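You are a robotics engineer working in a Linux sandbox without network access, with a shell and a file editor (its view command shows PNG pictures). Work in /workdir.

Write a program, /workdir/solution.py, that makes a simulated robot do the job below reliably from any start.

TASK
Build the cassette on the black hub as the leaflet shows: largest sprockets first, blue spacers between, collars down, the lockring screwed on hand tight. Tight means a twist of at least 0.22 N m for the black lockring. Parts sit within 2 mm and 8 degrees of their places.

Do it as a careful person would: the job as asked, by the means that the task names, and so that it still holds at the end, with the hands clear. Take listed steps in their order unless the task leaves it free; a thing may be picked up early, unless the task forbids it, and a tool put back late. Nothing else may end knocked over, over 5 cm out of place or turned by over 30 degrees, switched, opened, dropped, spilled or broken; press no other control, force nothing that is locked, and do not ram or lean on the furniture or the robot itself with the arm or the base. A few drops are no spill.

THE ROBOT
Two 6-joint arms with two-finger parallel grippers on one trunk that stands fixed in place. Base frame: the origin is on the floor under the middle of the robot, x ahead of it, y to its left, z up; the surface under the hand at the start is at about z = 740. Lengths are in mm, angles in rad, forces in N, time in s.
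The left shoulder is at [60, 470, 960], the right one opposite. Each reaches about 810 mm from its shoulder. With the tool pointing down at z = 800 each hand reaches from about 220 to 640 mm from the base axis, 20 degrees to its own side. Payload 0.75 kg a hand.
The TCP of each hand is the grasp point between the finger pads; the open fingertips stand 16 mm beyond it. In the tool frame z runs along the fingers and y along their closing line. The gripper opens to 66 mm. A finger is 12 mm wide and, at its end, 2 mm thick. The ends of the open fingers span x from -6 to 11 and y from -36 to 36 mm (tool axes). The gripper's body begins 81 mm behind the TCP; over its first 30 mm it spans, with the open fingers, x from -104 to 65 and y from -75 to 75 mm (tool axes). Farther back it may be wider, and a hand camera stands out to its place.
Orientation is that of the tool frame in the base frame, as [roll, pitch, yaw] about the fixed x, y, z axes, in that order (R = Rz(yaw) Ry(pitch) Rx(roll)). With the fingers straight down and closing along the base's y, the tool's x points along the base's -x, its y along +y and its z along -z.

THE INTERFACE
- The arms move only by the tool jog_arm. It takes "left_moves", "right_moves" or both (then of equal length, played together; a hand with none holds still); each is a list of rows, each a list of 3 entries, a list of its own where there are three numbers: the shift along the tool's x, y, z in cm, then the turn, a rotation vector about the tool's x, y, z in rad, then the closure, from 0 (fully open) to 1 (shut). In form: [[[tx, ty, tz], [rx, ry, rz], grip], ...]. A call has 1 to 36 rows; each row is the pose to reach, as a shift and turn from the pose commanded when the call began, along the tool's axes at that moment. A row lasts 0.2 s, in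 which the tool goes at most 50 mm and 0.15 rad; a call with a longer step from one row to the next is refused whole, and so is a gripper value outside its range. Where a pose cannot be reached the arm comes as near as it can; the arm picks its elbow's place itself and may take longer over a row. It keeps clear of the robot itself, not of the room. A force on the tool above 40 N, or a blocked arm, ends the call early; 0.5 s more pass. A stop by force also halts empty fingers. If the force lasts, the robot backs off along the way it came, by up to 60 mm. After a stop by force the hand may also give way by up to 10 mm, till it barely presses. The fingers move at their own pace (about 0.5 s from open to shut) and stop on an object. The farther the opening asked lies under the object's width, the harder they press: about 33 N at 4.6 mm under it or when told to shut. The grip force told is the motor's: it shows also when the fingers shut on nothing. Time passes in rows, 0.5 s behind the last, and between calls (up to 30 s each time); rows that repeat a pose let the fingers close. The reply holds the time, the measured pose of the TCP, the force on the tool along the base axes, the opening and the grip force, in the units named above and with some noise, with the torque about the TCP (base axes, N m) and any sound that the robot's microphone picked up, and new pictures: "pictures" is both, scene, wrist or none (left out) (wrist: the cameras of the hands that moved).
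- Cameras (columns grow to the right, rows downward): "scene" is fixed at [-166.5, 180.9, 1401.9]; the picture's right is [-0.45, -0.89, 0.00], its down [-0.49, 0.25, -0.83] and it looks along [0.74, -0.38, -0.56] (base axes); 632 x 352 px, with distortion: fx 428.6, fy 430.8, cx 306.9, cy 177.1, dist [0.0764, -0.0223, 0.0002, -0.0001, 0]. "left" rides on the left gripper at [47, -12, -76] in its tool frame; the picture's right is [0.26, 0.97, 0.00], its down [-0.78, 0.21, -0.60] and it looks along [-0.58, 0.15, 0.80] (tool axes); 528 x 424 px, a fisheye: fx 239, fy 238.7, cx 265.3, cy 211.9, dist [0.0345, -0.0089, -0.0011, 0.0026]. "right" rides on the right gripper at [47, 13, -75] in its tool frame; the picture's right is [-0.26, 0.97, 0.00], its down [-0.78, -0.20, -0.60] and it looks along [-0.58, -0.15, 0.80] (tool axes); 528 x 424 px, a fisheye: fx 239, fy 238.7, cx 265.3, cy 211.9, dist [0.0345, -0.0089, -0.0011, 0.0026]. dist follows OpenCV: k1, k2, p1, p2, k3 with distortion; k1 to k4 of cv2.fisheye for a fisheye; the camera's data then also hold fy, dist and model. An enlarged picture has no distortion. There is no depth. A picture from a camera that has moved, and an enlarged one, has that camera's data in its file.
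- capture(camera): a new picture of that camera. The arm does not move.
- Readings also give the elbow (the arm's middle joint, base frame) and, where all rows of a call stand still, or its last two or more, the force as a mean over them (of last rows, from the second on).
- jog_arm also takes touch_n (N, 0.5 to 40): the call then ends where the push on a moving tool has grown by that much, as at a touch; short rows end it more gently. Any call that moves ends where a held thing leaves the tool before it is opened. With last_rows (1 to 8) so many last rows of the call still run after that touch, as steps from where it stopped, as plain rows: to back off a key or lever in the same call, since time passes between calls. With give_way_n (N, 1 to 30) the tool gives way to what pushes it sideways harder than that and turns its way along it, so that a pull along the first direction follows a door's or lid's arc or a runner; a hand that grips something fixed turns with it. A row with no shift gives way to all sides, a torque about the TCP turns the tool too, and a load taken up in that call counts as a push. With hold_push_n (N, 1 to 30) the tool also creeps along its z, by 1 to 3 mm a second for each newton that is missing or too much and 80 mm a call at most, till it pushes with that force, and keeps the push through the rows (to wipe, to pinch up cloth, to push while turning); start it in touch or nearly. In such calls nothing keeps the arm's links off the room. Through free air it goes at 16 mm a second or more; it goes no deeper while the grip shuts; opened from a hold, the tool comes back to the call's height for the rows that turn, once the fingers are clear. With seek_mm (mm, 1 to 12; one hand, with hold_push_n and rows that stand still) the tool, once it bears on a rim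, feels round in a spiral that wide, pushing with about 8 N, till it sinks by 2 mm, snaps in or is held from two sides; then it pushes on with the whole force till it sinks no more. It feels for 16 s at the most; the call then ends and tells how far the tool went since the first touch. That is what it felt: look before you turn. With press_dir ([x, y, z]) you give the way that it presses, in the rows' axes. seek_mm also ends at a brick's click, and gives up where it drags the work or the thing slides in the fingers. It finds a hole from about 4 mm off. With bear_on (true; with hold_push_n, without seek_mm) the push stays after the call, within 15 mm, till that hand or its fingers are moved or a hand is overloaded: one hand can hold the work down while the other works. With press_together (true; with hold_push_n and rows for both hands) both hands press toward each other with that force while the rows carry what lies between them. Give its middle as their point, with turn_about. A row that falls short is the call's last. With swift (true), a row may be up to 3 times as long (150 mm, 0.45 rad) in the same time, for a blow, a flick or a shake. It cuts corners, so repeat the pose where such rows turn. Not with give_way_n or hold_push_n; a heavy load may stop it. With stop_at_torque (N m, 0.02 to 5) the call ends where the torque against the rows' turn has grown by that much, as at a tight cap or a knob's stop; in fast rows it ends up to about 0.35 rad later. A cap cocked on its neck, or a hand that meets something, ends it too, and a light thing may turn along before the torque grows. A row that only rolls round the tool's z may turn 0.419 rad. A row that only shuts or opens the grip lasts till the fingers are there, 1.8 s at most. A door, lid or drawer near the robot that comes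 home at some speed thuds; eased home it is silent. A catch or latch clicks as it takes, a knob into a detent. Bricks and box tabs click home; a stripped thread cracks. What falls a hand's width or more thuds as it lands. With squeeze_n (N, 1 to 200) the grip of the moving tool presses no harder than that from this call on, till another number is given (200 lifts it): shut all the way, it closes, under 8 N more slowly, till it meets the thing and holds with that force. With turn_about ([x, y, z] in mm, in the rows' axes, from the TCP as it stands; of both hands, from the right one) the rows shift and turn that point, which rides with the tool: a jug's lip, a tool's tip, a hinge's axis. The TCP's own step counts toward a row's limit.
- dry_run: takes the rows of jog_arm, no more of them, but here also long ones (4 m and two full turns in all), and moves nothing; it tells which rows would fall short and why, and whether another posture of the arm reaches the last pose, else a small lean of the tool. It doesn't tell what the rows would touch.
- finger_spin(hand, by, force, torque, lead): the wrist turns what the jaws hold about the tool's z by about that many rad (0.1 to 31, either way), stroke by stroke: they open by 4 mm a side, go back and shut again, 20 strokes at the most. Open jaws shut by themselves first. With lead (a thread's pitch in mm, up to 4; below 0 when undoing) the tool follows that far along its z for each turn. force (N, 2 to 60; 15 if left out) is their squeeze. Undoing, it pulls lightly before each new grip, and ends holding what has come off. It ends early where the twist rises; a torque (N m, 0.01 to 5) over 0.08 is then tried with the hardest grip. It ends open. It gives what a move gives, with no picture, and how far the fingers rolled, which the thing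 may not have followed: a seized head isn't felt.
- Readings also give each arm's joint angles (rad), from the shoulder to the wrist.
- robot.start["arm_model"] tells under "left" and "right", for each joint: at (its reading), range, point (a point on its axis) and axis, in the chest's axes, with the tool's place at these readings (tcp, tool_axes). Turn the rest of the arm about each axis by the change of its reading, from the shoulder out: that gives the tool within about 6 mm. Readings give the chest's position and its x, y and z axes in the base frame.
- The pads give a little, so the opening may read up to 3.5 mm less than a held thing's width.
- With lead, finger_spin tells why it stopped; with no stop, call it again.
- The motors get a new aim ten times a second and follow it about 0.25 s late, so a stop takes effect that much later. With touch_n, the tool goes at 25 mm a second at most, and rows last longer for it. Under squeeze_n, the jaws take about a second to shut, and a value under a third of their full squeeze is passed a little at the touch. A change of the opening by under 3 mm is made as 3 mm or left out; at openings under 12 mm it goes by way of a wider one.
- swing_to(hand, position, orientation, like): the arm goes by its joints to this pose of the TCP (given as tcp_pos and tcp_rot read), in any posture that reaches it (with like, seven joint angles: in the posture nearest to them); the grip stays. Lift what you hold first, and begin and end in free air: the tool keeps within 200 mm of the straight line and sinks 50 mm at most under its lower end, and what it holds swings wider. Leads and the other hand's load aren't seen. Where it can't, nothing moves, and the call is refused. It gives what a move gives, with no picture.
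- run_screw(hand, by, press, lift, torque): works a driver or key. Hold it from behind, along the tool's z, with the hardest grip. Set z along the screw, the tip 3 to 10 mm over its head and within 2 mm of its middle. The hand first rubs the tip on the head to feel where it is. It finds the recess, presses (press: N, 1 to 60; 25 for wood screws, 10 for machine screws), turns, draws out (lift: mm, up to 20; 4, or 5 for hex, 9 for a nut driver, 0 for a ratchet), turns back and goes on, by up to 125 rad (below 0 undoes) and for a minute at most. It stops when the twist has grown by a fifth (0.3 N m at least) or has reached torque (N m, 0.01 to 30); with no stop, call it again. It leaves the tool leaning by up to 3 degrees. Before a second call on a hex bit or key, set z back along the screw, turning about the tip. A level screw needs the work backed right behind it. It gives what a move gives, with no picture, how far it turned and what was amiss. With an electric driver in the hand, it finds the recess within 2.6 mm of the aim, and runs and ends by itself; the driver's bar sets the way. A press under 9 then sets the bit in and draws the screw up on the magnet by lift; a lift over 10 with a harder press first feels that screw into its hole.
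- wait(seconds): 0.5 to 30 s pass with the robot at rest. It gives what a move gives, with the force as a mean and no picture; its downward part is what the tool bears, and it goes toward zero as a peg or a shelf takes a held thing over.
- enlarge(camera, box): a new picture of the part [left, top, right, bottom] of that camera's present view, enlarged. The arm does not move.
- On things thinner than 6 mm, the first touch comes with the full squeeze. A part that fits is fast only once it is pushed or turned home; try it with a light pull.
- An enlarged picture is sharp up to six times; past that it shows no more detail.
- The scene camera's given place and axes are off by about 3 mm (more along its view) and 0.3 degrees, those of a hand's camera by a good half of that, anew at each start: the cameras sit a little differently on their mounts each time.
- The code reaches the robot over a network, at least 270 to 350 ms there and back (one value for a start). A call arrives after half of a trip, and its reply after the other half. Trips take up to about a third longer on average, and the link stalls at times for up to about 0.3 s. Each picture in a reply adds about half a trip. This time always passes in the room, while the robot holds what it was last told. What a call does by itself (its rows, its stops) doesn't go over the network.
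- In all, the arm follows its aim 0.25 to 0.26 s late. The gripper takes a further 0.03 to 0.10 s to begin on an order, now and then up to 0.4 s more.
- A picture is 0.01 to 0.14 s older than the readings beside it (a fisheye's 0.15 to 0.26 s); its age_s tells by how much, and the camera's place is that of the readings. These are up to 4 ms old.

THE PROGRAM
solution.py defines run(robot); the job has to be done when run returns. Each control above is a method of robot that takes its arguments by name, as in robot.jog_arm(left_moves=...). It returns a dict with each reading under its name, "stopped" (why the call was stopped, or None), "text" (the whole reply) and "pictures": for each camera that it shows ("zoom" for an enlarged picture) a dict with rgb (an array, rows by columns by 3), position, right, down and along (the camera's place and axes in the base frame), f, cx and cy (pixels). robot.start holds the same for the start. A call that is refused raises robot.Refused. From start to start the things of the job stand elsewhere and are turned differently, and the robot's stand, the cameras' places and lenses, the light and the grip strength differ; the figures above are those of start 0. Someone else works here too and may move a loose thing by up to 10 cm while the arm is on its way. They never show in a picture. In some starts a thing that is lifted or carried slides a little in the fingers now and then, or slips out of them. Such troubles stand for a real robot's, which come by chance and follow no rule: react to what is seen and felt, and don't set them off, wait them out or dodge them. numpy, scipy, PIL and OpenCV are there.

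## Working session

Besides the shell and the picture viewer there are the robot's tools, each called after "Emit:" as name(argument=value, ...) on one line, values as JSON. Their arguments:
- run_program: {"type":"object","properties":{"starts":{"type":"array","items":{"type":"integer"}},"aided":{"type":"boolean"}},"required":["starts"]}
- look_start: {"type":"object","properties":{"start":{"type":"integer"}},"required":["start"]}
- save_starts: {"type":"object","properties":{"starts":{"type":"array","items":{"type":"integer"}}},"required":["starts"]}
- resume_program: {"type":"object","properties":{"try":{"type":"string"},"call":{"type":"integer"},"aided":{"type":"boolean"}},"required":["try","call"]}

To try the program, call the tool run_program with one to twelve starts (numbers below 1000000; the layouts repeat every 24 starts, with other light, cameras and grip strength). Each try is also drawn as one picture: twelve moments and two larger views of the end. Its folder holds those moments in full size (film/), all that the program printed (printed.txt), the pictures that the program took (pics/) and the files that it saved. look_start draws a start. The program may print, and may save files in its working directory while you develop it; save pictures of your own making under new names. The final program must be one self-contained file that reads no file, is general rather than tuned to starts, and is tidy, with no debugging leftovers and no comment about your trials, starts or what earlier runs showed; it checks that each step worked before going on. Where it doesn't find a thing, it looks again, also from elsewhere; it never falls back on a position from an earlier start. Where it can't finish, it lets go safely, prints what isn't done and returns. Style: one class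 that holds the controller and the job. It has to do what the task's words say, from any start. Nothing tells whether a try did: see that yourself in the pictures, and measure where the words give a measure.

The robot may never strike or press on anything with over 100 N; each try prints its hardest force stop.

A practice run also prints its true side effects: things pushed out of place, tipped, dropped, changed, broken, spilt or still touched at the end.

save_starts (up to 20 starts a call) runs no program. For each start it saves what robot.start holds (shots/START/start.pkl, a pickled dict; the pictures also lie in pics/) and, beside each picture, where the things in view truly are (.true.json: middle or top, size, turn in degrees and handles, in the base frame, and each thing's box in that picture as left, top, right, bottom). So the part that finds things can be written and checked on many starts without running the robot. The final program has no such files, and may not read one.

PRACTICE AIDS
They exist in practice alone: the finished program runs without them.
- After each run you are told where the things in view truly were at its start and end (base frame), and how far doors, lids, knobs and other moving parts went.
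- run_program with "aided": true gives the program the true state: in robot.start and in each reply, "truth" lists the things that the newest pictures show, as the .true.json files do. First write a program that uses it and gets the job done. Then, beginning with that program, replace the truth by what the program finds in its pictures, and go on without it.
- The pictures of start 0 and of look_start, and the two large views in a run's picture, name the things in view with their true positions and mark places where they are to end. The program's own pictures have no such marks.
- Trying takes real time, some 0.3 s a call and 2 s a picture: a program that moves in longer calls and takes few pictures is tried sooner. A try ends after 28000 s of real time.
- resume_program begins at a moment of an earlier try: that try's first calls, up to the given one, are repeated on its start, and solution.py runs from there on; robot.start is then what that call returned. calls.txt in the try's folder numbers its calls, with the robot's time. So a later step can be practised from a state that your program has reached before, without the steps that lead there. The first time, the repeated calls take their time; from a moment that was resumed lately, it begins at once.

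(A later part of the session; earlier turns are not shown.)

```bash
cd /workdir && ls && wc -l src/*.py && cat build.py && cat src/a_head.py src/b_geom.py src/c_cam.py src/d_bench.py
```

```text
a.txt
b.txt
build.py
calls.py
core.py
dev.txt
dv.py
ed.py
err0.py
err1.py
fake.py
fake2.py
fit0.py
fitg.py
geo.py
hubs.py
lay.py
lib.py
lib0.py
m.py
mont.py
pics
pl.py
runs
shots
show.py
solution.py
src
src_old
src_v5
start0
t1.py
t2.py
t3.py
t_far.py
t_spot.py
tab.py
unw.py
v
x1.py
x2.py
x3.py
x4.py
x5.py
x6.py
x7.py
   20 src/a_head.py
  185 src/b_geom.py
   95 src/c_cam.py
  124 src/d_bench.py
  177 src/e_parts.py
  124 src/e_shape.py
  107 src/f_fit.py
   60 src/g_spot.py
  373 src/m_job.py
  563 src/n_job.py
   52 src/z_dev.py
   30 src/zz_probe.py
 1910 total
import glob,sys
parts=sorted(glob.glob('/workdir/src/[a-y]_*.py'))
core=''.join(open(p).read() for p in parts)
open('/workdir/core.py','w').write(core+'\n\ndef say(*a): pass\ndef keep(*a, **k): pass\ndef mark(*a): pass\n')
if sys.argv[1:]==['final']:
    open('/workdir/solution.py','w').write(''.join(l for l in core.splitlines(True) if not l.rstrip().endswith('# dev')))
elif len(sys.argv)>1:
    open('/workdir/solution.py','w').write(core+''.join(open(p).read() for p in sys.argv[1:]))
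"""Builds the cassette on the black hub.

The hand cameras first survey the bench, which also calibrates both arms.  Each part is then found, gripped,
measured in the fingers, lined up with the splines of the freehub by sight, slid on and checked.  The lockring
is screwed on last.  Lengths are in mm and angles in rad; poses are 4 x 4 matrices.
"""
from contextlib import suppress
from functools import lru_cache
from itertools import islice, product
from types import SimpleNamespace as Record

import cv2
import numpy as np
from scipy.ndimage import map_coordinates
from scipy.spatial.distance import cdist
from scipy.spatial.transform import Rotation

DEG = np.pi / 180
UP = np.array([0.0, 0.0, 1.0])
TABLE_Z = 740.0


# ---------------------------------------------------------------- poses and least squares

def pose(R=None, p=(0, 0, 0)):
    T = np.eye(4)
    if R is not None:
        T[:3, :3] = R
    T[:3, 3] = p
    return T


def shift(x, y, z):
    return pose(p=(x, y, z))


def turn(vector):
    return pose(cv2.Rodrigues(np.array(vector, float))[0])


def turn_z(angle):
    c, s = np.cos(angle), np.sin(angle)
    return np.array([[c, -s, 0, 0], [s, c, 0, 0], [0, 0, 1, 0], [0, 0, 0, 1]])


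def turn_y(angle):
    c, s = np.cos(angle), np.sin(angle)
    return np.array([[c, 0, s, 0], [0, 1, 0, 0], [-s, 0, c, 0], [0, 0, 0, 1]])


POINT_DOWN = turn_y(np.pi)


def inverse(T):
    return pose(T[:3, :3].T, -T[:3, :3].T @ T[:3, 3])


def carry(T, points):
    return np.asarray(points, float) @ T[:3, :3].T + T[:3, 3]


def rotvec(T):
    return Rotation.from_matrix(T[:3, :3]).as_rotvec()


def nudged(T, x):
    """T shifted by x[:3] and turned by x[3:6] in its own axes."""
    return T @ pose(turn(x[3:6])[:3, :3], x[:3])


def blend(A, B, share):
    return pose(A[:3, :3] @ turn(share * rotvec(inverse(A) @ B))[:3, :3], A[:3, 3] + share * (B[:3, 3] - A[:3, 3]))


def unit(v):
    v = np.asarray(v, float)
    return v / np.maximum(np.linalg.norm(v, axis=-1, keepdims=True), 1e-9)


def level(angle):
    return np.stack([np.cos(angle), np.sin(angle), np.zeros_like(angle)], -1)


def wrap(angle, period=2 * np.pi):
    return (angle + period / 2) % period - period / 2


def second(pair):
    return pair[1]


def solve(residual, x, spread, scale, rounds=3):
    """Robust Gauss-Newton fit.  x has a prior of zero with the given spread; residuals over scale count less."""
    x = np.array(x, float)
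    free = np.flatnonzero(spread)
    steps = np.eye(len(x))[free] * spread
    for _ in range(rounds):
        r = residual(x)
        J = np.array([residual(x + 1e-3 * step) - r for step in steps]).T * 1e3
        dx = np.zeros(len(free))
        for _ in range(3):
            weight = 1 / (scale ** 2 + (r + J @ dx) ** 2)
            H = J.T @ (J * weight[:, None]) + np.eye(len(free))
            dx = -np.linalg.solve(H, J.T @ (weight * r) + x[free] / spread[free])
        x += dx @ steps
    return x


# ---------------------------------------------------------------- arms

SIDE = {"left": -1, "right": 1}
OTHER = {"left": "right", "right": "left"}
UPPER_ARM = np.array([59.5, 0.0, 300.0])
FOREARM = 300.0
HAND = 199.7
JOINT_RANGE = np.array([[-3.05, 3.05], [-1.81, 1.22], [0.2, 3.1], [-3.05, 3.05], [-1.83, 2.19], [-3.05, 3.05]])
# Errors of an arm: joint zeros (6), bending under weight (2), base pose (6) and camera mount (6).
ERROR_MEAN = np.r_[np.zeros(6), 0.02 * DEG, 0.12 * DEG, np.zeros(12)]
ERROR_SPREAD = np.r_[np.array([1, 1, 1, 2.5, 2.5, 2.5, 0.03, 0.08]) * DEG, [5] * 3, [0.3 * DEG] * 3,
                     [1.5] * 3, [0.2 * DEG] * 3]


def shoulder(hand):
    return np.array([60.0, -470.0 * SIDE[hand], 960.0])


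def outward(hand, point):
    """The heading from the shoulder to point."""
    return np.arctan2(*(point - shoulder(hand))[1::-1])


def links(hand, q):
    """The poses of the elbow, the wrist and the tool."""
    s = SIDE[hand]
    elbow = pose(p=shoulder(hand)) @ turn_z(s * q[0]) @ turn_y(q[1]) @ pose(p=UPPER_ARM)
    wrist = elbow @ turn_y(q[2]) @ shift(0, 0, FOREARM)
    return elbow, wrist, wrist @ turn_z(s * q[3]) @ turn_y(q[4]) @ turn_z(s * q[5]) @ shift(0, 0, HAND)


def forward(hand, q):
    return links(hand, q)[2]


def joints_for(hand, T):
    """The joint angles, elbow up and wrist bent down, that put the tool at T; None if it is too far."""
    s = SIDE[hand]
    w = T[:3, 3] - HAND * T[:3, 2] - shoulder(hand)
    upper, offset = np.linalg.norm(UPPER_ARM), np.arctan2(UPPER_ARM[0], UPPER_ARM[2])
    cosine = (w @ w - upper ** 2 - FOREARM ** 2) / (2 * upper * FOREARM)
    if abs(cosine) > 1:
        return None
    bend, heading = np.arccos(cosine), np.arctan2(w[1], w[0])
    lean = np.arctan2(np.hypot(w[0], w[1]), w[2]) - np.arctan2(FOREARM * np.sin(bend), upper + FOREARM * cosine)
    M = (turn_z(heading) @ turn_y(lean + bend)).T @ pose(T[:3, :3])
    return np.array([s * heading, lean - offset, bend + offset, s * np.arctan2(M[1, 2], M[0, 2]),
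                     np.arccos(np.clip(M[2, 2], -1, 1)), s * np.arctan2(M[2, 1], -M[2, 0])])


def joint_margin(q):
    """How far the arm is from a joint's end, from full stretch and from a straight wrist."""
    if q is None:
        return -1.0
    return min((q - JOINT_RANGE[:, 0]).min(), (JOINT_RANGE[:, 1] - q).min(), q[4] - 0.1)


def weight_torques(hand, q, load=0.0):
    """The torque of the arm's weight and of a load (kg) at the shoulder and the elbow (N m)."""
    elbow, wrist, tool = links(hand, q)
    out = level(SIDE[hand] * q[0]) / 1000
    e, w, h, t = (np.vstack([elbow[:3, 3], wrist[:3, 3], carry(tool, [(0, 0, -110), (0, 0, 40)])]) - shoulder(hand)) @ out
    return 9.81 * np.array([0.4 * e + 0.35 * (e + w) + 0.9 * h + load * t, 0.35 * (w - e) + 0.9 * (h - e) + load * (t - e)])


def joint_errors(hand, q, errors):
    return errors[:6] + np.r_[0, errors[6:8] * weight_torques(hand, q), 0, 0, 0]


def base_error(hand, errors):
    return nudged(pose(p=shoulder(hand)), errors[8:14]) @ pose(p=-shoulder(hand))


def true_tool(hand, q, errors):
    return base_error(hand, errors) @ forward(hand, q + joint_errors(hand, q, errors))


def true_joints(hand, T, errors):
    """The readings at which the tool is truly at T."""
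    q = joints_for(hand, inverse(base_error(hand, errors)) @ T)
    return None if q is None else q - joint_errors(hand, q, errors)


def true_camera(view, errors):
    return true_tool(view.hand, view.q, errors) @ nudged(view.mount, errors[14:20])


def read_joints(hand, reply):
    """The joint readings, refined by the finer reading of the tool's pose."""
    q = np.delete(reply[hand + "_joint angles"], 2)
    goal = pose(Rotation.from_euler("xyz", reply[hand + "_tcp_rot"]).as_matrix(), reply[hand + "_tcp_pos"])

    def residual(x):
        off = inverse(goal) @ forward(hand, q + x)
        return np.r_[off[:3, 3] / 0.15, rotvec(off) / 0.0007] / 10

    return q + solve(residual, np.zeros(6), np.full(6, 0.001), 0.1, rounds=1)


# ---------------------------------------------------------------- pictures

def picture_pose(picture):
    axes = np.array([picture["right"], picture["down"], picture["along"]], float).T
    return pose(Rotation.from_matrix(axes).as_matrix(), picture["position"])


def make_view(picture, hand, q, balance=None):
    """A hand camera's picture with its lens data, and its colours in units of the bench's grey."""
    rgb = cv2.GaussianBlur(np.asarray(picture["rgb"], np.float32), (0, 0), 0.7 if "dist" in picture else 1.0)
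    if balance is None:
        top = rgb.max(2)
        plain = (rgb.sum(2) > 150) & (top - rgb.min(2) < 0.3 * top) & (top < 245)
        balance = np.median(rgb[plain], 0) if plain.sum() > 500 else np.full(3, 128, np.float32)
    T = picture_pose(picture)
    return Record(hand=hand, q=q, mount=inverse(forward(hand, q)) @ T, T=T, rgb=rgb / balance, balance=balance,
                  focal=np.array([picture["f"], picture.get("fy", picture["f"])]),
                  centre=np.array([picture["cx"], picture["cy"]]), fisheye=picture.get("dist"))


def fisheye_radius(angle, k):
    a2 = angle ** 2
    return angle * (1 + a2 * (k[0] + a2 * (k[1] + a2 * (k[2] + a2 * k[3]))))


def project(view, points, T=None):
    T = view.T if T is None else T
    c = (np.asarray(points, float) - T[:3, 3]) @ T[:3, :3]
    if view.fisheye is None:
        scale = 1 / np.maximum(c[..., 2], 1e-3)
    else:
        r = np.maximum(np.hypot(c[..., 0], c[..., 1]), 1e-9)
        scale = fisheye_radius(np.minimum(np.arctan2(r, c[..., 2]), 1.5), view.fisheye) / r
    return c[..., :2] * scale[..., None] * view.focal + view.centre


def sample(image, pixels, fill=0.0):
    where = [pixels[..., 1], pixels[..., 0]]
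    if image.ndim == 2:
        return map_coordinates(image, where, order=1, cval=fill)
    return np.stack([map_coordinates(image[..., c], where, order=1, cval=fill) for c in range(image.shape[2])], -1)


def plane_image(view, T, half, step):
    """The picture as it would be painted on the x-y plane of T, for +-half mm about its origin."""
    ticks = np.arange(-round(half / step), round(half / step) + 1) * step
    x, y = np.meshgrid(ticks, ticks)
    pixels = project(view, carry(T, np.stack([x, y, np.zeros_like(x)], -1))).astype(np.float32)
    return cv2.remap(view.rgb, pixels[..., 0], pixels[..., 1], cv2.INTER_LINEAR)


def tint(rgb, colour):
    """About 1 where the colour is seen and about 0 on anything grey, whatever the brightness."""
    r, g, b = np.moveaxis(rgb, -1, 0)
    total = r + g + b + 0.12
    if colour == "wood":
        return np.minimum(r - b, 4 * (g - b)) / total / 0.25
    if colour == "blue":
        return (b - r) / total / 0.2
    return (r - 2 * g + b) / total / 0.5


def edge_normals(view, points, tangents):
    """Pixels of edge points, and the unit normals there: to the right of the tangent, seen from the camera."""
    pixels = project(view, points)
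    along = unit(project(view, points + 0.2 * tangents) - pixels)
    return pixels, np.stack([-along[:, 1], along[:, 0]], -1)


def peaks(strength, offsets, allowed, reach):
    """The best allowed peak in each row, near ones preferred: its offset and its strength."""
    inner = strength[:, 1:-1]
    is_peak = (inner >= strength[:, :-2]) & (inner >= strength[:, 2:]) & allowed[:, 1:-1]
    k = 1 + np.argmax(np.where(is_peak, inner * (1 - 0.4 * (offsets[1:-1] / reach) ** 2), 0), 1)
    rows = np.arange(len(k))
    before, at, after = strength[rows, k - 1], strength[rows, k], strength[rows, k + 1]
    fine = 0.5 * (before - after) / np.minimum(before - 2 * at + after, -1e-6)
    return offsets[k] + (offsets[1] - offsets[0]) * np.clip(fine, -1, 1), at * is_peak[rows, k - 1]


def colour_edges(view, points, tangents, colour, reach):
    """Where a coloured thing ends against the bright bench, within reach pixels of these outline points."""
    pixels, normals = edge_normals(view, points, tangents)
    offsets = np.arange(-reach - 4, reach + 4.01, 0.5)
    rgb = sample(view.rgb, pixels[:, None] + normals[:, None] * offsets[:, None])
    cue = tint(rgb, colour)
    allowed = (cue[:, 2:-14] > 0.45) & (np.abs(cue[:, 14:-2]) < 0.4) & (rgb[:, 16:].mean(-1) > 0.3)
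    offset, strength = peaks(cue[:, 6:-10] - cue[:, 10:-6], offsets[8:-8], allowed, reach)
    return Record(pixels=pixels + normals * offset[:, None], normals=normals, seen=strength > 0.25)


def edge_misses(view, points, edges, T=None):
    return ((project(view, points, T) - edges.pixels) * edges.normals).sum(1)[edges.seen]


# ---------------------------------------------------------------- the boards and the hub's foot on the bench

SLABS = {"board": Record(length=236.6, width=144.2, height=7.5, colour="wood"),
         "holder": Record(length=210.7, width=100.5, height=6.6, colour="wood"),
         "foot": Record(length=118.3, width=88.0, height=6.5, colour="blue")}
SHADED_EDGE = 3.0  # the lowest millimetres of a slab's side are too dark to show its colour


def slab_pose(place):
    return shift(place[0], place[1], TABLE_Z) @ turn_z(place[2])


def slab_outline(slab, eye):
    """Points and tangents of a slab's outline as seen from eye, in the slab's own frame."""
    points, tangents = [], []
    for k in range(4):
        out, along = level(k * np.pi / 2), level((k + 1) * np.pi / 2)
        depth, span = (slab.length, slab.width) if k % 2 == 0 else (slab.width, slab.length)
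        t = np.linspace(-0.46, 0.46, 20)[:, None] * span
        points.append(out * depth / 2 + along * t + UP * (slab.height if eye @ out < depth / 2 else SHADED_EDGE))
        tangents.append(np.tile(along, (len(t), 1)))
    return np.vstack(points), np.vstack(tangents)


def slab_edges(view, name, place, reach):
    T = slab_pose(place)
    points, tangents = slab_outline(SLABS[name], carry(inverse(T), view.T[:3, 3]))
    edges = colour_edges(view, carry(T, points), tangents @ T[:3, :3].T, SLABS[name].colour, reach)
    edges.points = points
    return edges


def rectangle_match(evidence, slab, step):
    """For each pixel of a map, the best score and heading of the slab lying there with a free rim around it."""
    ticks = np.arange(-round(0.7 * slab.length / step), round(0.7 * slab.length / step) + 1) * step
    x, y = np.meshgrid(ticks, ticks)
    best, heading = np.full(evidence.shape, -9, np.float32), np.zeros(evidence.shape)
    for angle in np.arange(-180, 0, 4) * DEG:
        u, v = x * np.cos(angle) + y * np.sin(angle), y * np.cos(angle) - x * np.sin(angle)
        outside = np.maximum(np.abs(u) - slab.length / 2, np.abs(v) - slab.width / 2)
        inner, rim = outside < -3, (outside > 3) & (outside < 18)
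        kernel = inner / inner.sum() - 0.5 * rim / rim.sum()
        score = cv2.filter2D(evidence, -1, kernel.astype(np.float32), borderType=cv2.BORDER_CONSTANT)
        heading[score > best] = angle
        best = np.maximum(best, score)
    return best, heading


def find_slabs(views):
    """Rough places (x, y, heading) of the slabs that these views show, by name."""
    half, step = 500, 4.0
    centre = shift(450, -100, TABLE_Z + 7)
    maps = [plane_image(view, centre, half, step) for view in views]
    grey = [(m.mean(-1) > 0.45) & (np.abs(tint(m, "wood")) < 0.3) for m in maps]
    evidence = {colour: np.clip(sum((tint(m, colour) > 0.45) * (m.mean(-1) > 0.08) - 0.7 * g
                                    for m, g in zip(maps, grey)), -0.7, 1).astype(np.float32)
                for colour in ("wood", "blue")}
    ticks = np.arange(len(maps[0])) * step - half
    x, y = np.meshgrid(ticks + centre[0, 3], ticks + centre[1, 3])
    found = {}
    for name, slab in SLABS.items():
        score, heading = rectangle_match(evidence[slab.colour], slab, step)
        for other in found.values():
            distance = np.hypot(x - other[0], y - other[1])
            score[(distance < 150) if slab.colour == "wood" else (distance > 400)] = -9
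        k = np.unravel_index(np.argmax(score), score.shape)
        if score[k] > 0.45:
            found[name] = np.array([x[k], y[k], heading[k]])
    return found


def align_view(view, places):
    """Turns a view whose direction is some degrees off till the slabs cover their colours."""
    grid = np.array([(u, v, 0) for u in np.linspace(-0.46, 0.46, 12) for v in np.linspace(-0.45, 0.45, 7)])
    grey = (view.rgb.mean(-1) > 0.45) & (np.abs(tint(view.rgb, "wood")) < 0.3)
    layers = [(cv2.GaussianBlur((tint(view.rgb, SLABS[name].colour) > 0.45) - grey.astype(np.float32), (0, 0), 2),
               carry(slab_pose(place), grid * (SLABS[name].length, SLABS[name].width, 0)))
              for name, place in places.items()]
    tries = [view.T @ turn(np.array([a, b, c]) * DEG)
             for a in np.arange(-9, 9.1, 1.5) for b in np.arange(-9, 9.1, 1.5) for c in np.arange(-6, 6.1, 2)]
    view.T = max(tries, key=lambda T: sum(sample(image, project(view, points, T)).sum() for image, points in layers))


def fit_slab(view, name, place):
    """Refines a slab's place in a view whose own place is known."""
    for reach in (10, 6, 3):
        edges = slab_edges(view, name, place, reach)
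        place = place + solve(lambda x: edge_misses(view, carry(slab_pose(place + x), edges.points), edges),
                              np.zeros(3), np.array([20, 20, 0.2]), 0.4 + reach / 5)
    return place


def adjust_bench(views, places, errors, reaches):
    """Fits the arms' errors and the slabs' places to the outlines in all views; returns the outline points seen."""
    names, hands = list(places), sorted({view.hand for view in views})
    size = len(ERROR_MEAN)
    start = np.array([places[name] for name in names])
    spread = np.r_[np.tile(ERROR_SPREAD, len(hands)), np.tile([60, 60, 0.3], len(names))]
    x = np.r_[np.concatenate([errors[hand] - ERROR_MEAN for hand in hands]), np.zeros(start.size)]

    def unpack(x):
        return ({hand: ERROR_MEAN + x[k * size:(k + 1) * size] for k, hand in enumerate(hands)},
                dict(zip(names, start + x[len(hands) * size:].reshape(-1, 3))))

    def residual(x):
        arm_errors, slab_places = unpack(x)
        misses = []
        for view, found in zip(views, measured):
            T = true_camera(view, arm_errors[view.hand])
            misses += [edge_misses(view, carry(slab_pose(slab_places[name]), edges.points), edges, T)
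                       for name, edges in found.items()]
        return np.concatenate(misses)

    for reach in reaches:
        measured = [{name: slab_edges(view, name, places[name], reach) for name in names} for view in views]
        x = solve(residual, x, spread, 0.4 + reach / 5, rounds=1)
        for known, fitted in zip((errors, places), unpack(x)):
            known.update(fitted)
        for view in views:
            view.T = true_camera(view, errors[view.hand])
    return [{name: int((np.abs(edge_misses(view, carry(slab_pose(places[name]), edges.points), edges)) < 1).sum())
             for name, edges in found.items()} for view, found in zip(views, measured)]
```

```bash
cd /workdir && cat src/e_parts.py src/e_shape.py
```

```text
# ---------------------------------------------------------------- the parts, in the leaflet's order

HUB_HEIGHT = 157.0
SPLINE_LENGTH = 35.0
PLATE = 1.8
FINGER_END = 16.0
FINGER_EDGES = (-6.0, 11.0)
OPEN_WIDTH = 66.0
TOUCH_DOWN = 2.5  # how far the fingertips aim under a surface that they are to rest on
LEANS = {14: 1.0, 0: 0.6, 22: 0.5, -14: 0.4, 30: 0.3, 38: 0.2, -28: 0.15, 46: 0.15}  # degrees, and their worth


def pitch_radius(teeth):
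    return 6.35 / np.sin(np.pi / teeth)


def standing(name, teeth, height, slot, grip, release):
    """A sprocket in the holder, which the left hand slides on by its faces."""
    radius = pitch_radius(teeth) + 1.4
    return Record(name=name, kind="sprocket", teeth=teeth, radius=radius, height=height, bore=16.2, grip=grip,
                  release=release, hand="left", slab="holder", home=shift(slot, 0, 9.5 + radius) @ turn_y(np.pi / 2))


def lying(name, kind, teeth, peg):
    """A part on the peg board, which the right hand slides on by its rim."""
    radius, height, bore, rest = {"spacer": (20.75, 2.52, 18.0, 23.3), "lockring": (19.5, 14.0, 11.0, 17.0),
                                  "sprocket": (pitch_radius(max(teeth, 11)) + 1.4, 4.3, 16.2, 24.1)}[kind]
    return Record(name=name, kind=kind, teeth=teeth, radius=radius, height=height, bore=bore, grip=bore - 4,
                  release=None, hand="right", slab="board", home=shift(*peg, rest))


def cassette_parts():
    """A part's frame lies in its middle, with z toward the lockring; rim is the z of its widest plate, and grip the
    fingertips' distance from its axis when they pinch its faces.  The other levels are those of its underside, from
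    the top of the freehub: bottom when it is seated, release when the fingers can go no deeper."""
    parts = [standing("sprocket cluster", 30, 10.44, 41, 28, -33.5),
             lying("first spacer", "spacer", 0, (-85, -42)),
             standing("21-tooth sprocket", 21, PLATE, -40, 27, -9.5),
             lying("second spacer", "spacer", 0, (0, 42)),
             standing("19-tooth sprocket", 19, PLATE, 80, 26, -8.0),
             lying("third spacer", "spacer", 0, (85, -42)),
             standing("17-tooth sprocket", 17, PLATE, -80, 25, -6.0),
             standing("15-tooth sprocket", 15, 4.3, 0, 23.5, -6.0),
             lying("13-tooth sprocket", "sprocket", 13, (-85, 42)),
             lying("11-tooth sprocket", "sprocket", 11, (0, -42)),
             lying("lockring", "lockring", 0, (85, 42))]
    stack = -SPLINE_LENGTH
    for part in parts:
        part.bottom, stack = (-2.6 if part.kind == "lockring" else stack), stack + part.height
        part.rim = {"spacer": 0.0, "lockring": 3.3, "sprocket": (part.height - PLATE) / 2}[part.kind]
        part.mass, part.rim = (0.3, -part.rim) if part.teeth == 30 else (0.002 * part.teeth, part.rim)
        part.state, part.pose, part.tried = "home", None, []
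        part.grasps = sorted(face_grasps(part) + edge_grasps(part), key=lambda grasp: -grasp.worth)
    return parts


# A grasp has the tool's pose T in the part's frame, the width between the shut and between the open fingers, and
# the way back that frees them.  With one marked own, the part's hand can slide it on the hub.

def face_grasps(part):
    """Grasps across the part's thickness."""
    middle, width = (part.rim, PLATE) if part.teeth == 15 else (0.0, part.height)
    tool = shift(-part.grip - FINGER_END, 0, middle) @ turn_y(np.pi / 2)
    return [Record(T=turn_z(a * DEG) @ tool @ turn_z(roll * DEG), kind="face", own=part.hand == "left", worth=worth,
                   width=width, spread=part.height + gap, back=part.radius - part.grip + 15, press=0.0, at_hub=None)
            for a in range(0, 360, 5) for roll in (-90, 90) for gap, worth in ((18, 1.0), (9, 0.5))]


def pinch(lean, height, floor):
    """The tool from above, closing along y and leaning by so many degrees toward x, with its pads centred on
    the point (0, 0, height) and their lowest corners at floor."""
    lean, depth = lean * DEG, height - floor
    inward = min(depth / max(np.tan(2 * abs(lean)), 1e-3), np.ptp(FINGER_EDGES) / 2 - depth * np.tan(abs(lean)))
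    side, corner = (1, FINGER_EDGES[1]) if lean >= 0 else (-1, FINGER_EDGES[0])
    return shift(-side * inward, 0, floor) @ POINT_DOWN @ turn_y(-lean) @ shift(-corner, 0, -FINGER_END)


def edge_grasps(part):
    """Grasps from above or below, across the whole part or across its wall from the bore to the rim."""
    spans = []
    if 2 * part.radius < OPEN_WIDTH - 8:
        spans.append(("rim", -part.radius, np.arange(36) * 10 * DEG, 1.0))
    if part.kind != "lockring":
        count = part.teeth or 18
        spans.append(("wall", part.bore - 2, np.arange(count) * 2 * np.pi / count - np.pi / 2, 0.4))
    grasps = []
    for (kind, inner, headings, worth), side, press, lean in product(spans, (1, -1), (0.0, TOUCH_DOWN), LEANS):
        height, width = side * part.rim, part.radius - inner
        floor = -part.height / 2 if press else height - (3.7 if part.teeth else 4.6)
        tool = shift(0, (part.radius + inner) / 2, -press) @ pinch(lean, height, floor)
        grasps += [Record(T=turn_z(a) @ (tool if side > 0 else POINT_DOWN @ tool), kind=kind,
                          own=kind == "rim" and side > 0, worth=worth * LEANS[lean] * (0.5 if press else 1.0),
                          width=width, spread=min(width + 16, OPEN_WIDTH), back=30, press=press, at_hub=None)
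                   for a in headings if floor > height - 10]
    return grasps


def pivoted(held, angle):
    """A held part's pose after it has turned about the fingers' closing line."""
    return pose(turn_y(angle)[:3, :3] @ held[:3, :3], held[:3, 3])


def alike(A, B, degrees):
    return np.trace(A[:3, :3].T @ B[:3, :3]) > 1 + 2 * np.cos(degrees * DEG) and np.linalg.norm((A - B)[:3, 3]) < 30


# ---------------------------------------------------------------- room to move

HAND_BALLS = np.array([[0, y, -85, 22] for y in (-58, -29, 0, 29, 58)]
                      + [[54, 0, -80, 25], [-60, 0, -122, 24], [-95, 0, -117, 30]]
                      + [[-3, 0, z, 38] for z in (-120, -160, -200)], float)
FINGER_TIPS = [len(HAND_BALLS) + k for k in (0, 1, 3, 4)]
FINGER_SKIN = np.array([(x, y, FINGER_END - back) for back in (0, 5, 10, 17, 25) for y in (0, 2.5 + 0.4 * back)
                        for x in np.linspace(FINGER_EDGES[0] - 0.3 * back, FINGER_EDGES[1] + 0.2 * back, 3)])


def arm_balls(hand, q, errors, opening):
    """Balls (x, y, z, radius) that cover the forearm, the gripper and the fingers."""
    T = true_tool(hand, q, errors)
    elbow, wrist = links(hand, q)[0][:3, 3], carry(T, (0, 0, -HAND))
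    fingers = [[x, side * (opening / 2 + y), z, r] for side in (-1, 1)
               for x, y, z, r in ((2, 1, 11, 6), (0, 6, -8, 13), (0, 14, -40, 26))]
    balls = np.vstack([HAND_BALLS, fingers])
    forearm = [[*(elbow + share * (wrist - elbow)), 38] for share in np.linspace(0, 0.85, 6)]
    return np.vstack([np.c_[carry(T, balls[:, :3]), balls[:, 3]], forearm])


def finger_points(T, openings):
    """Points on the ends of both fingers at these openings, as balls of no size."""
    points = np.vstack([(FINGER_SKIN + (0, opening / 2, 0)) * (1, side, 1) for opening in openings for side in (-1, 1)])
    return np.c_[carry(T, points), np.zeros(len(points))]


def part_balls(part, T):
    rim = carry(T, (part.radius - 6) * level(np.linspace(0, 2 * np.pi, 20, endpoint=False)))
    return np.c_[rim, np.full(len(rim), max(6, part.height / 2 + 2))]


def bench_boxes(places, parts):
    """Boxes (x, y, heading, half length, half width, rounding, top): the robot's body, the slabs, pegs and slots."""
    boxes = [[0, 0, 0, 175, 110, 0, 835]]
    boxes += [[*places[name], slab.length / 2, slab.width / 2, 0, TABLE_Z + 10] for name, slab in SLABS.items()]
    for part in parts[:-1]:
        x, y = (slab_pose(places[part.slab]) @ part.home)[:2, 3]
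        sizes = ([(0, 0, 15.5, 24), (20, 7, 0, 22)] if part.slab == "board" else
                 [(12, 36, 0, 38)] if part.teeth == 30 else [(8, 30, 0, 26)])
        boxes += [[x, y, places[part.slab][2], *size[:3], TABLE_Z + size[3]] for size in sizes]
    return np.array(boxes)


def leaflet_front(places, parts):
    """The leaflet stands at the back of the bench, behind all that lies there."""
    corners = [carry(slab_pose(places[name]), np.array([(1, 1, 0), (1, -1, 0), (-1, 1, 0), (-1, -1, 0)])
                     * (slab.length / 2, slab.width / 2, 0))[:, 0].max() for name, slab in SLABS.items()]
    return max([578] + corners + [part.pose[0, 3] + part.radius for part in parts if part.state == "found"]) + 12


def beside(others, balls):
    return Record(balls=np.vstack([others.balls, balls]), boxes=others.boxes, front=others.front)


def clearance(balls, others):
    """The least gap between these balls and the others' balls and boxes, the bench and the leaflet behind."""
    x, y, z, r = balls.T
    gaps = cdist(balls[:, :3], others.balls[:, :3]) - others.balls[:, 3]
    bx, by, heading, length, width, rounding, top = others.boxes.T[:, :, None]
    u, v = (np.abs((x - bx) * np.cos(a) + (y - by) * np.sin(a)) for a in (heading, heading + np.pi / 2))
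    boxes = outside(outside(u - length, v - width) - rounding, z - top)
    leaflet = np.maximum.reduce([0.9 * (others.front - x) + 0.42 * (z - TABLE_Z), z - 1010, -420 - y])
    return (np.minimum.reduce([gaps.min(1), boxes.min(0), z - TABLE_Z, leaflet]) - r).min()


def outside(a, b):
    """The distance from a corner's solid, given those from its two faces."""
    return np.hypot(np.maximum(a, 0), np.maximum(b, 0)) + np.minimum(np.maximum(a, b), 0)


# ---------------------------------------------------------------- outlines of the hub and the parts
# An outline is an array of edge points, each with its place, its tangent and the normals of its two faces.

def edge_points(a, b, face, other, spacing):
    """Outline points spread along the straight edges from a to b."""
    rows = []
    for a, b, face, other in zip(*np.broadcast_arrays(a, b, face, other)):
        count = max(1, int(np.linalg.norm(b - a) / spacing))
        rows += [[a + (b - a) * (k + 0.5) / count, unit(b - a), face, other] for k in range(count)]
    return np.array(rows)


def loop(corners, levels, spacing, hollow):
    """The edges of a wall on a closed polygon; levels lists (z, +1 or -1) for its top and bottom edges."""
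    ends = np.roll(corners, -1, 0)
    out = np.cross(unit(ends - corners), -UP if hollow else UP)
    return np.vstack([edge_points(corners + z * UP, ends + z * UP, out, side * UP, spacing) for z, side in levels])


def wall(radii, angles, levels, spacing, hollow=False):
    return loop(np.asarray(radii, float)[..., None] * level(np.asarray(angles, float)), levels, spacing, hollow)


def circle(radius, levels, hollow=False, count=60):
    return wall(radius / np.cos(np.pi / count), np.arange(count) * 2 * np.pi / count, levels, 99, hollow)


def ninefold(outline):
    return np.vstack([outline @ turn_z(k * 40 * DEG)[:3, :3].T for k in range(9)])


def teeth_outline(teeth, levels):
    shares = np.array([0.0, 0.07, 0.14, 0.23, 0.32, 0.41, 0.5])
    heights = np.array([2.0, 2.0, 0.06, -1.37, -2.97, -3.65, -3.78])
    shares, heights = np.r_[-shares[:0:-1], shares[1:-1]], np.r_[heights[:0:-1], heights[1:-1]]
    angles = (np.arange(teeth)[:, None] + 0.5 + shares).ravel() * 2 * np.pi / teeth
    return wall(np.tile(heights, teeth) + pitch_radius(teeth), angles, levels, 9)


def bore_outline(levels):
    angles = np.arange(9)[:, None] * 40 + np.array([-10.32, 0, 10.32, 10.32, 20, 29.68])
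    return wall(np.tile([17.38] * 3 + [16.2] * 3, 9), angles.ravel() * DEG, levels, 1.3, True)


def window_outline(outer, levels):
    angles = np.linspace(7.11, 32.89, 5) * DEG
    return ninefold(wall([outer] * 5 + [24.08] * 5, np.r_[angles, angles[::-1]], levels, 3.5, True))


def hole_outline(centre, radius, levels):
    return ninefold(loop(radius * level(np.arange(12) * np.pi / 6) + (centre, 0, 0), levels, 9, True))


@lru_cache(None)
def part_outlines(kind, teeth, side):
    """The round or nine-fold features of a part, and its teeth, as they show from above (side 1) or below (-1)."""
    def faces(height):
        return [(height / 2, 1), (-height / 2, -1)]

    if kind == "spacer":
        return [np.vstack([circle(18.03, faces(2.7), True), circle(20.4, faces(2.7))])]
    if kind == "lockring":
        rings = [circle(10.98, [(7 * side, side)], True), circle(19.05, [(7, 1), (-0.36, -1)])]
        return [np.vstack(rings + ([circle(13.5, [(-7, -1)])] if side < 0 else []))]
    if teeth == 30:
        windows = window_outline(39.62 if side > 0 else 51.73, [(5.22 * side, side), ((5.22 - PLATE) * side, -side)])
        rims = [teeth_outline(30, [(PLATE - 5.22, 1), (-5.22, -1)])]
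        if side > 0:
            rims += [teeth_outline(27, [(PLATE / 2, 1)]), teeth_outline(24, [(5.22, 1)])]
        return [np.vstack([bore_outline(faces(10.44)), windows]), np.vstack(rims)]
    if teeth <= 15:
        inner = [bore_outline(faces(4.21))] + ([circle(20.38, [(-2.1, -1)])] if side < 0 else [])
        return [np.vstack(inner), teeth_outline(teeth, [(2.1, 1), (2.1 - PLATE, -1)])]
    both = faces(PLATE)
    holes = {21: window_outline(33.54, both), 19: hole_outline(27.26, 5.68, both), 17: hole_outline(25.25, 3.64, both)}
    return [np.vstack([bore_outline(both), holes[teeth]]), teeth_outline(teeth, both)]


@lru_cache(None)
def hub_outlines():
    """The round features of the freehub and its ribs; the origin is the middle of its top, a rib lies on x."""
    rounds = [circle(13.85, [(0, 1)], True), circle(15.3, [(0, 1)]),
              circle(6.99, [(3.02, 1)], count=36), circle(8.47, [(1.44, 1)], count=36)]
    out, side = np.eye(3)[:2]
    ribs = [edge_points([[17.25, -2.64, -1.25]], [[17.25, 2.64, -1.25]], out, UP, 1.3)]
    for s in (-1, 1):
        corner = [[17.25, s * 2.64, -1.25]]
        ribs += [edge_points([[15.97, s * 1.48, 0]], corner, UP, s * side, 1.0),
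                 edge_points(corner, [[17.25, s * 2.64, -12]], out, s * side, 2.5)]
    return np.vstack(rounds), ninefold(np.vstack(ribs))


def finger_corners(T, opening):
    """The corners of each finger; the first four are those of its tip."""
    return [carry(T, [[x, side * (opening / 2 + y), z] for x, y, z in (
        (-3, 0, 16), (7, 0, 16), (-3, 2, 16), (7, 2, 16), (-28, 4, -45), (28, 4, -45), (-28, 28, -42), (28, 28, -42))])
        for side in (-1, 1)]


def mask_fingers(view, fingers):
    free = np.ones(view.rgb.shape[:2], np.float32)
    for corners in fingers:
        if carry(inverse(view.T), corners)[:, 2].min() > 5:
            cv2.fillConvexPoly(free, cv2.convexHull(np.round(project(view, corners)).astype(np.int32)), 0)
    view.free = cv2.erode(free, np.ones((11, 11)), borderValue=0)
    view.covers, view.maps = [], {}


def mask_part(view, part):
    rim = carry(part.pose, (part.radius + 3) * level(np.arange(24) * 15 * DEG))
    if carry(inverse(view.T), rim)[:, 2].min() > 5:
        cv2.fillConvexPoly(view.free, cv2.convexHull(np.round(project(view, rim)).astype(np.int32)), 0)


def part_cover(part, T):
    """A cover is a pile of flat rings that hides what lies behind it."""
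    levels = (0, 7) if part.kind == "lockring" else (-part.height / 2, part.height / 2)
    return Record(T=T, levels=levels, inner=part.bore - 0.5, outer=part.radius)


def hub_cover(T):
    return Record(T=T, levels=np.arange(0, -SPLINE_LENGTH, -3), inner=0, outer=16.0)
```

```bash
cd /workdir && cat src/f_fit.py src/g_spot.py
```

```text
# ---------------------------------------------------------------- finding a known outline in a picture

def edge_maps(view, step):
    """For eight directions, how clearly an edge of that direction shows in the picture, shrunk by step."""
    small, free = (cv2.resize(image, None, fx=1 / step, fy=1 / step, interpolation=cv2.INTER_AREA)
                   for image in (view.rgb, view.free))
    gx, gy = (cv2.Sobel(np.sqrt(small + 0.05), -1, *order) for order in ((1, 0), (0, 1)))
    strength = [np.linalg.norm(np.cos(a) * gx + np.sin(a) * gy, axis=-1) for a in np.arange(8) * np.pi / 8]
    clear = [np.maximum(strength[k] - strength[(k + 4) % 8], 0) for k in range(8)]
    floor = 0.05 + 2 * np.median(strength[0])
    maps = [(c / (c + floor)).astype(np.float32) for c in clear]
    return free * np.array([cv2.GaussianBlur(m, (0, 0), 0.8) - cv2.GaussianBlur(m, (0, 0), 5) for m in maps])


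def in_sight(view, outline, T):
    """Those points of the outline at T that face the camera, lie in the picture and are not covered."""
    sight = unit(carry(inverse(T), view.T[:3, 3]) - outline[:, 0])
    outline = outline[np.einsum("nij,nj->ni", outline[:, 2:], sight).max(1) > 0.1]
    points = carry(T, outline[:, 0])
    free = sample(view.free, project(view, points)) > 0.99
    for cover in view.covers:
        eye, local = carry(inverse(cover.T), view.T[:3, 3]), carry(inverse(cover.T), points)
        share = (np.array(cover.levels)[:, None] - eye[2]) / (local[:, 2] - eye[2])
        radius = np.linalg.norm((eye + share[..., None] * (local - eye))[..., :2], axis=-1)
        free &= ((share > 1) | (radius < cover.inner) | (radius > cover.outer)).all(0)
    return outline[free]


def matches(view, outline, poses, reach, step=2):
    """These poses, each shifted across the line of sight by up to reach mm to where it fits best; the best first."""
    if step not in view.maps:
        view.maps[step] = edge_maps(view, step)
    distance = np.linalg.norm(poses[0][:3, 3] - view.T[:3, 3])
    span = int(reach * view.focal[0] / distance / step) + 1
    padded = np.pad(view.maps[step], ((0, 0), (span, span + 1), (span, span + 1)))
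    windows = np.lib.stride_tricks.sliding_window_view(padded, (2 * span + 1,) * 2, (1, 2))
    found = []
    for T in poses:
        seen = in_sight(view, outline, T)
        pixels, normals = edge_normals(view, carry(T, seen[:, 0]), seen[:, 1] @ T[:3, :3].T)
        column, row = ((pixels + 0.5) / step).astype(int).T
        direction = np.round(np.arctan2(normals[:, 1], normals[:, 0]) * 8 / np.pi).astype(int) % 8
        score = windows[direction, row, column].sum(0) / (len(seen) + 0.1 * len(outline))
        found.append((score.max(), T, np.array(np.unravel_index(score.argmax(), score.shape))[::-1] - span))
    across = view.T[:3, :2].T
    for _, T, offset in sorted(found, key=lambda entry: -entry[0]):
        slope = project(view, T[:3, 3] + across) - project(view, T[:3, 3])
        yield pose(p=np.linalg.solve(slope.T, step * offset) @ across) @ T


def match(view, outline, poses, reach):
    return next(matches(view, outline, poses, reach))


def outline_edges(view, outline, T, reach):
    """The edges in the picture that lie within reach pixels of the outline at T."""
    seen = in_sight(view, outline, T)
    pixels, normals = edge_normals(view, carry(T, seen[:, 0]), seen[:, 1] @ T[:3, :3].T)
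    offsets = np.arange(-reach - 1.5, reach + 1.51, 0.5)
    line, along = pixels[:, None] + normals[:, None] * offsets[:, None], normals[:, None, ::-1] * (1, -1)
    left, right = sample(view.rgb, line - along), sample(view.rgb, line + along)
    rgb = (left + right) / 2
    strength = np.linalg.norm(rgb[:, 4:] - rgb[:, :-4], axis=-1)
    straight = np.linalg.norm(left - right, axis=-1)[:, 2:-2] < 0.6 * strength
    offset, peak = peaks(strength, offsets[2:-2], straight, reach)
    return Record(points=seen[:, 0], pixels=pixels + normals * offset[:, None], normals=normals, seen=peak > 0.035)


def refine(views, outline, T, spread, reaches=(4, 2.5, 1.5), prior=None):
    """Fits the outline's pose to the edges; returns it with the share of the outline that was confirmed."""
    prior = T if prior is None else prior
    x = np.r_[(inverse(prior) @ T)[:3, 3], rotvec(inverse(prior) @ T)]
    for reach in reaches:
        found = [outline_edges(view, outline, nudged(prior, x), reach) for view in views]

        def residual(x):
            return np.concatenate([edge_misses(view, carry(nudged(prior, x), edges.points), edges)
                                   for view, edges in zip(views, found)])

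        x = solve(residual, x, np.array(spread, float), 0.3 + reach / 4, rounds=2)
    count = sum(len(edges.points) for edges in found)
    return nudged(prior, x), (np.abs(residual(x)) < 0.8).sum() / (count + 0.1 * len(outline) * len(views))


def deeper(view, T, steps):
    """T moved along the line of sight by each of these distances."""
    return [pose(p=step * unit(T[:3, 3] - view.T[:3, 3])) @ T for step in steps]


def find_part(view, part, guesses, reach, twist, spread):
    """The part's pose in this view, within reach mm and twist degrees of one of the guesses, and how well it fits."""
    side = 1 if (view.T[:3, 3] - guesses[0][:3, 3]) @ guesses[0][:3, 2] > 0 else -1
    outlines = part_outlines(part.kind, part.teeth, side)
    whole = np.vstack(outlines)
    twists = np.arange(-twist, twist + 0.1) * DEG if part.teeth else [0]
    if part.teeth and twist >= 20:
        rough = [match(view, outline, [T @ turn_z(a) for T in guesses for a in angles], reach)
                 for outline, angles in ((outlines[0], twists[::2]), (outlines[1], twists[::2] * 9 / part.teeth))]
        guesses = [rough[0] @ turn_z(k * 40 * DEG) for k in range(9)]
        guesses += [rough[1] @ turn_z(k * 2 * np.pi / part.teeth) for k in range(part.teeth)]
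        T = match(view, whole, guesses, 1)
        T = match(view, whole, [U @ turn_z(a * DEG) for U in deeper(view, T, range(-4, 5, 2)) for a in (-1, 0, 1)], 1)
    else:
        T = match(view, whole, [T @ turn_z(a) for T in guesses for a in twists], reach)
    return refine([view], whole, T, np.r_[spread, 0.05 * bool(part.teeth)])


def rough_outline(part):
    """A part's outline without the features that depend on its side and on the turn of its splines."""
    if not part.teeth:
        return part_outlines(part.kind, 0, 1)[0]
    return np.vstack([teeth_outline(part.teeth, [(0, 1)]), circle(16.8, [(0, 1)], True)])


def facing(view, T):
    return T if (view.T[:3, 3] - T[:3, 3]) @ T[:3, 2] > 0 else T @ POINT_DOWN


def colour_fits(view, part, T):
    """Whether the part's face at T has the right colour."""
    ring = ((part.bore + 1 + min(part.radius, 21)) / 2 * level(np.arange(36) * 10 * DEG) + UP * part.height / 2)
    rgb = sample(view.rgb, project(view, carry(facing(view, T), ring)), 1.0)
    blue, dark = np.mean(tint(rgb, "blue") > 1) > 0.5, np.mean(rgb.max(1) < 0.6) > 0.5
    return {"spacer": blue, "lockring": dark and not blue, "sprocket": not blue}[part.kind]


def close_in(view, part, T):
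    """The part's pose and its fit, from a guess that may be some mm and degrees off and the wrong side up."""
    outline, T = rough_outline(part), facing(view, T)
    twists = np.array([-1, 0, 1]) * np.pi / 3 / part.teeth if part.teeth else [0]
    for size in (1.0, 0.5):
        T = match(view, outline, [U @ turn_z(a) for U in deeper(view, T, size * np.arange(-15, 16, 5)) for a in twists], 8 * size)
        T = match(view, outline, [T @ turn(size * np.array([a, b, 0]) * DEG)
                                  for a in range(-10, 11, 5) for b in range(-10, 11, 5)], 2)
    sides = [np.eye(4)] + ([POINT_DOWN] if part.height > 3 else [])
    rim = shift(0, 0, -part.rim if part.teeth else 0)
    T, share = max((find_part(view, part, [T @ side @ rim], 2, 20, [3, 3, 3, 0.05, 0.05]) for side in sides), key=second)
    edge_on = abs(T[:3, 2] @ unit(T[:3, 3] - view.T[:3, 3])) < 0.2
    return T, share if colour_fits(view, part, T) and not edge_on else 0.0


def mirrored(view, T):
    """The other pose in which a flat ring at T has the same outline."""
    return pose(turn(np.pi * unit(T[:3, 3] - view.T[:3, 3]))[:3, :3] @ T[:3, :3] @ turn_z(np.pi)[:3, :3], T[:3, 3])


def spot(view, part, point, reach):
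    """The part's pose and its fit, if it rests in any way within reach mm of this point of a surface."""
    eye, guesses = view.T[:3, 3], []
    for k in np.arange(0.5, 170):
        tilt = np.arccos(1 - k / 170) if k > 1 else 0.0
        for lift in (2, 14):
            height = part.radius * np.sin(tilt) + lift
            centre = eye + (point + 15 * UP - eye) * (eye[2] - point[2] - height) / (eye[2] - point[2] - 15)
            T = facing(view, pose(p=centre) @ turn_z(2.4 * k) @ turn_y(tilt))
            if T[:3, 2] @ unit(eye - centre) > 0.3:
                guesses += [T @ turn_z(2 * np.pi / 3 * n / max(part.teeth, 1)) for n in range(3 if part.teeth else 1)]
    view.maps[4] = edge_maps(view, 4)
    unmasked = Record(**{**vars(view), "free": np.ones_like(view.free)})
    tried, fits = [], []
    for T in islice(matches(unmasked, rough_outline(part), guesses, reach, 4), 150):
        if len(tried) < 7 and all(np.linalg.norm(T[:2, 3] - U[:2, 3]) > 12 or T[:3, 2] @ U[:3, 2] < 0.9 for U in tried):
            tried.append(T)
            fits.append(close_in(view, part, T))
    return max(fits, key=second)
```

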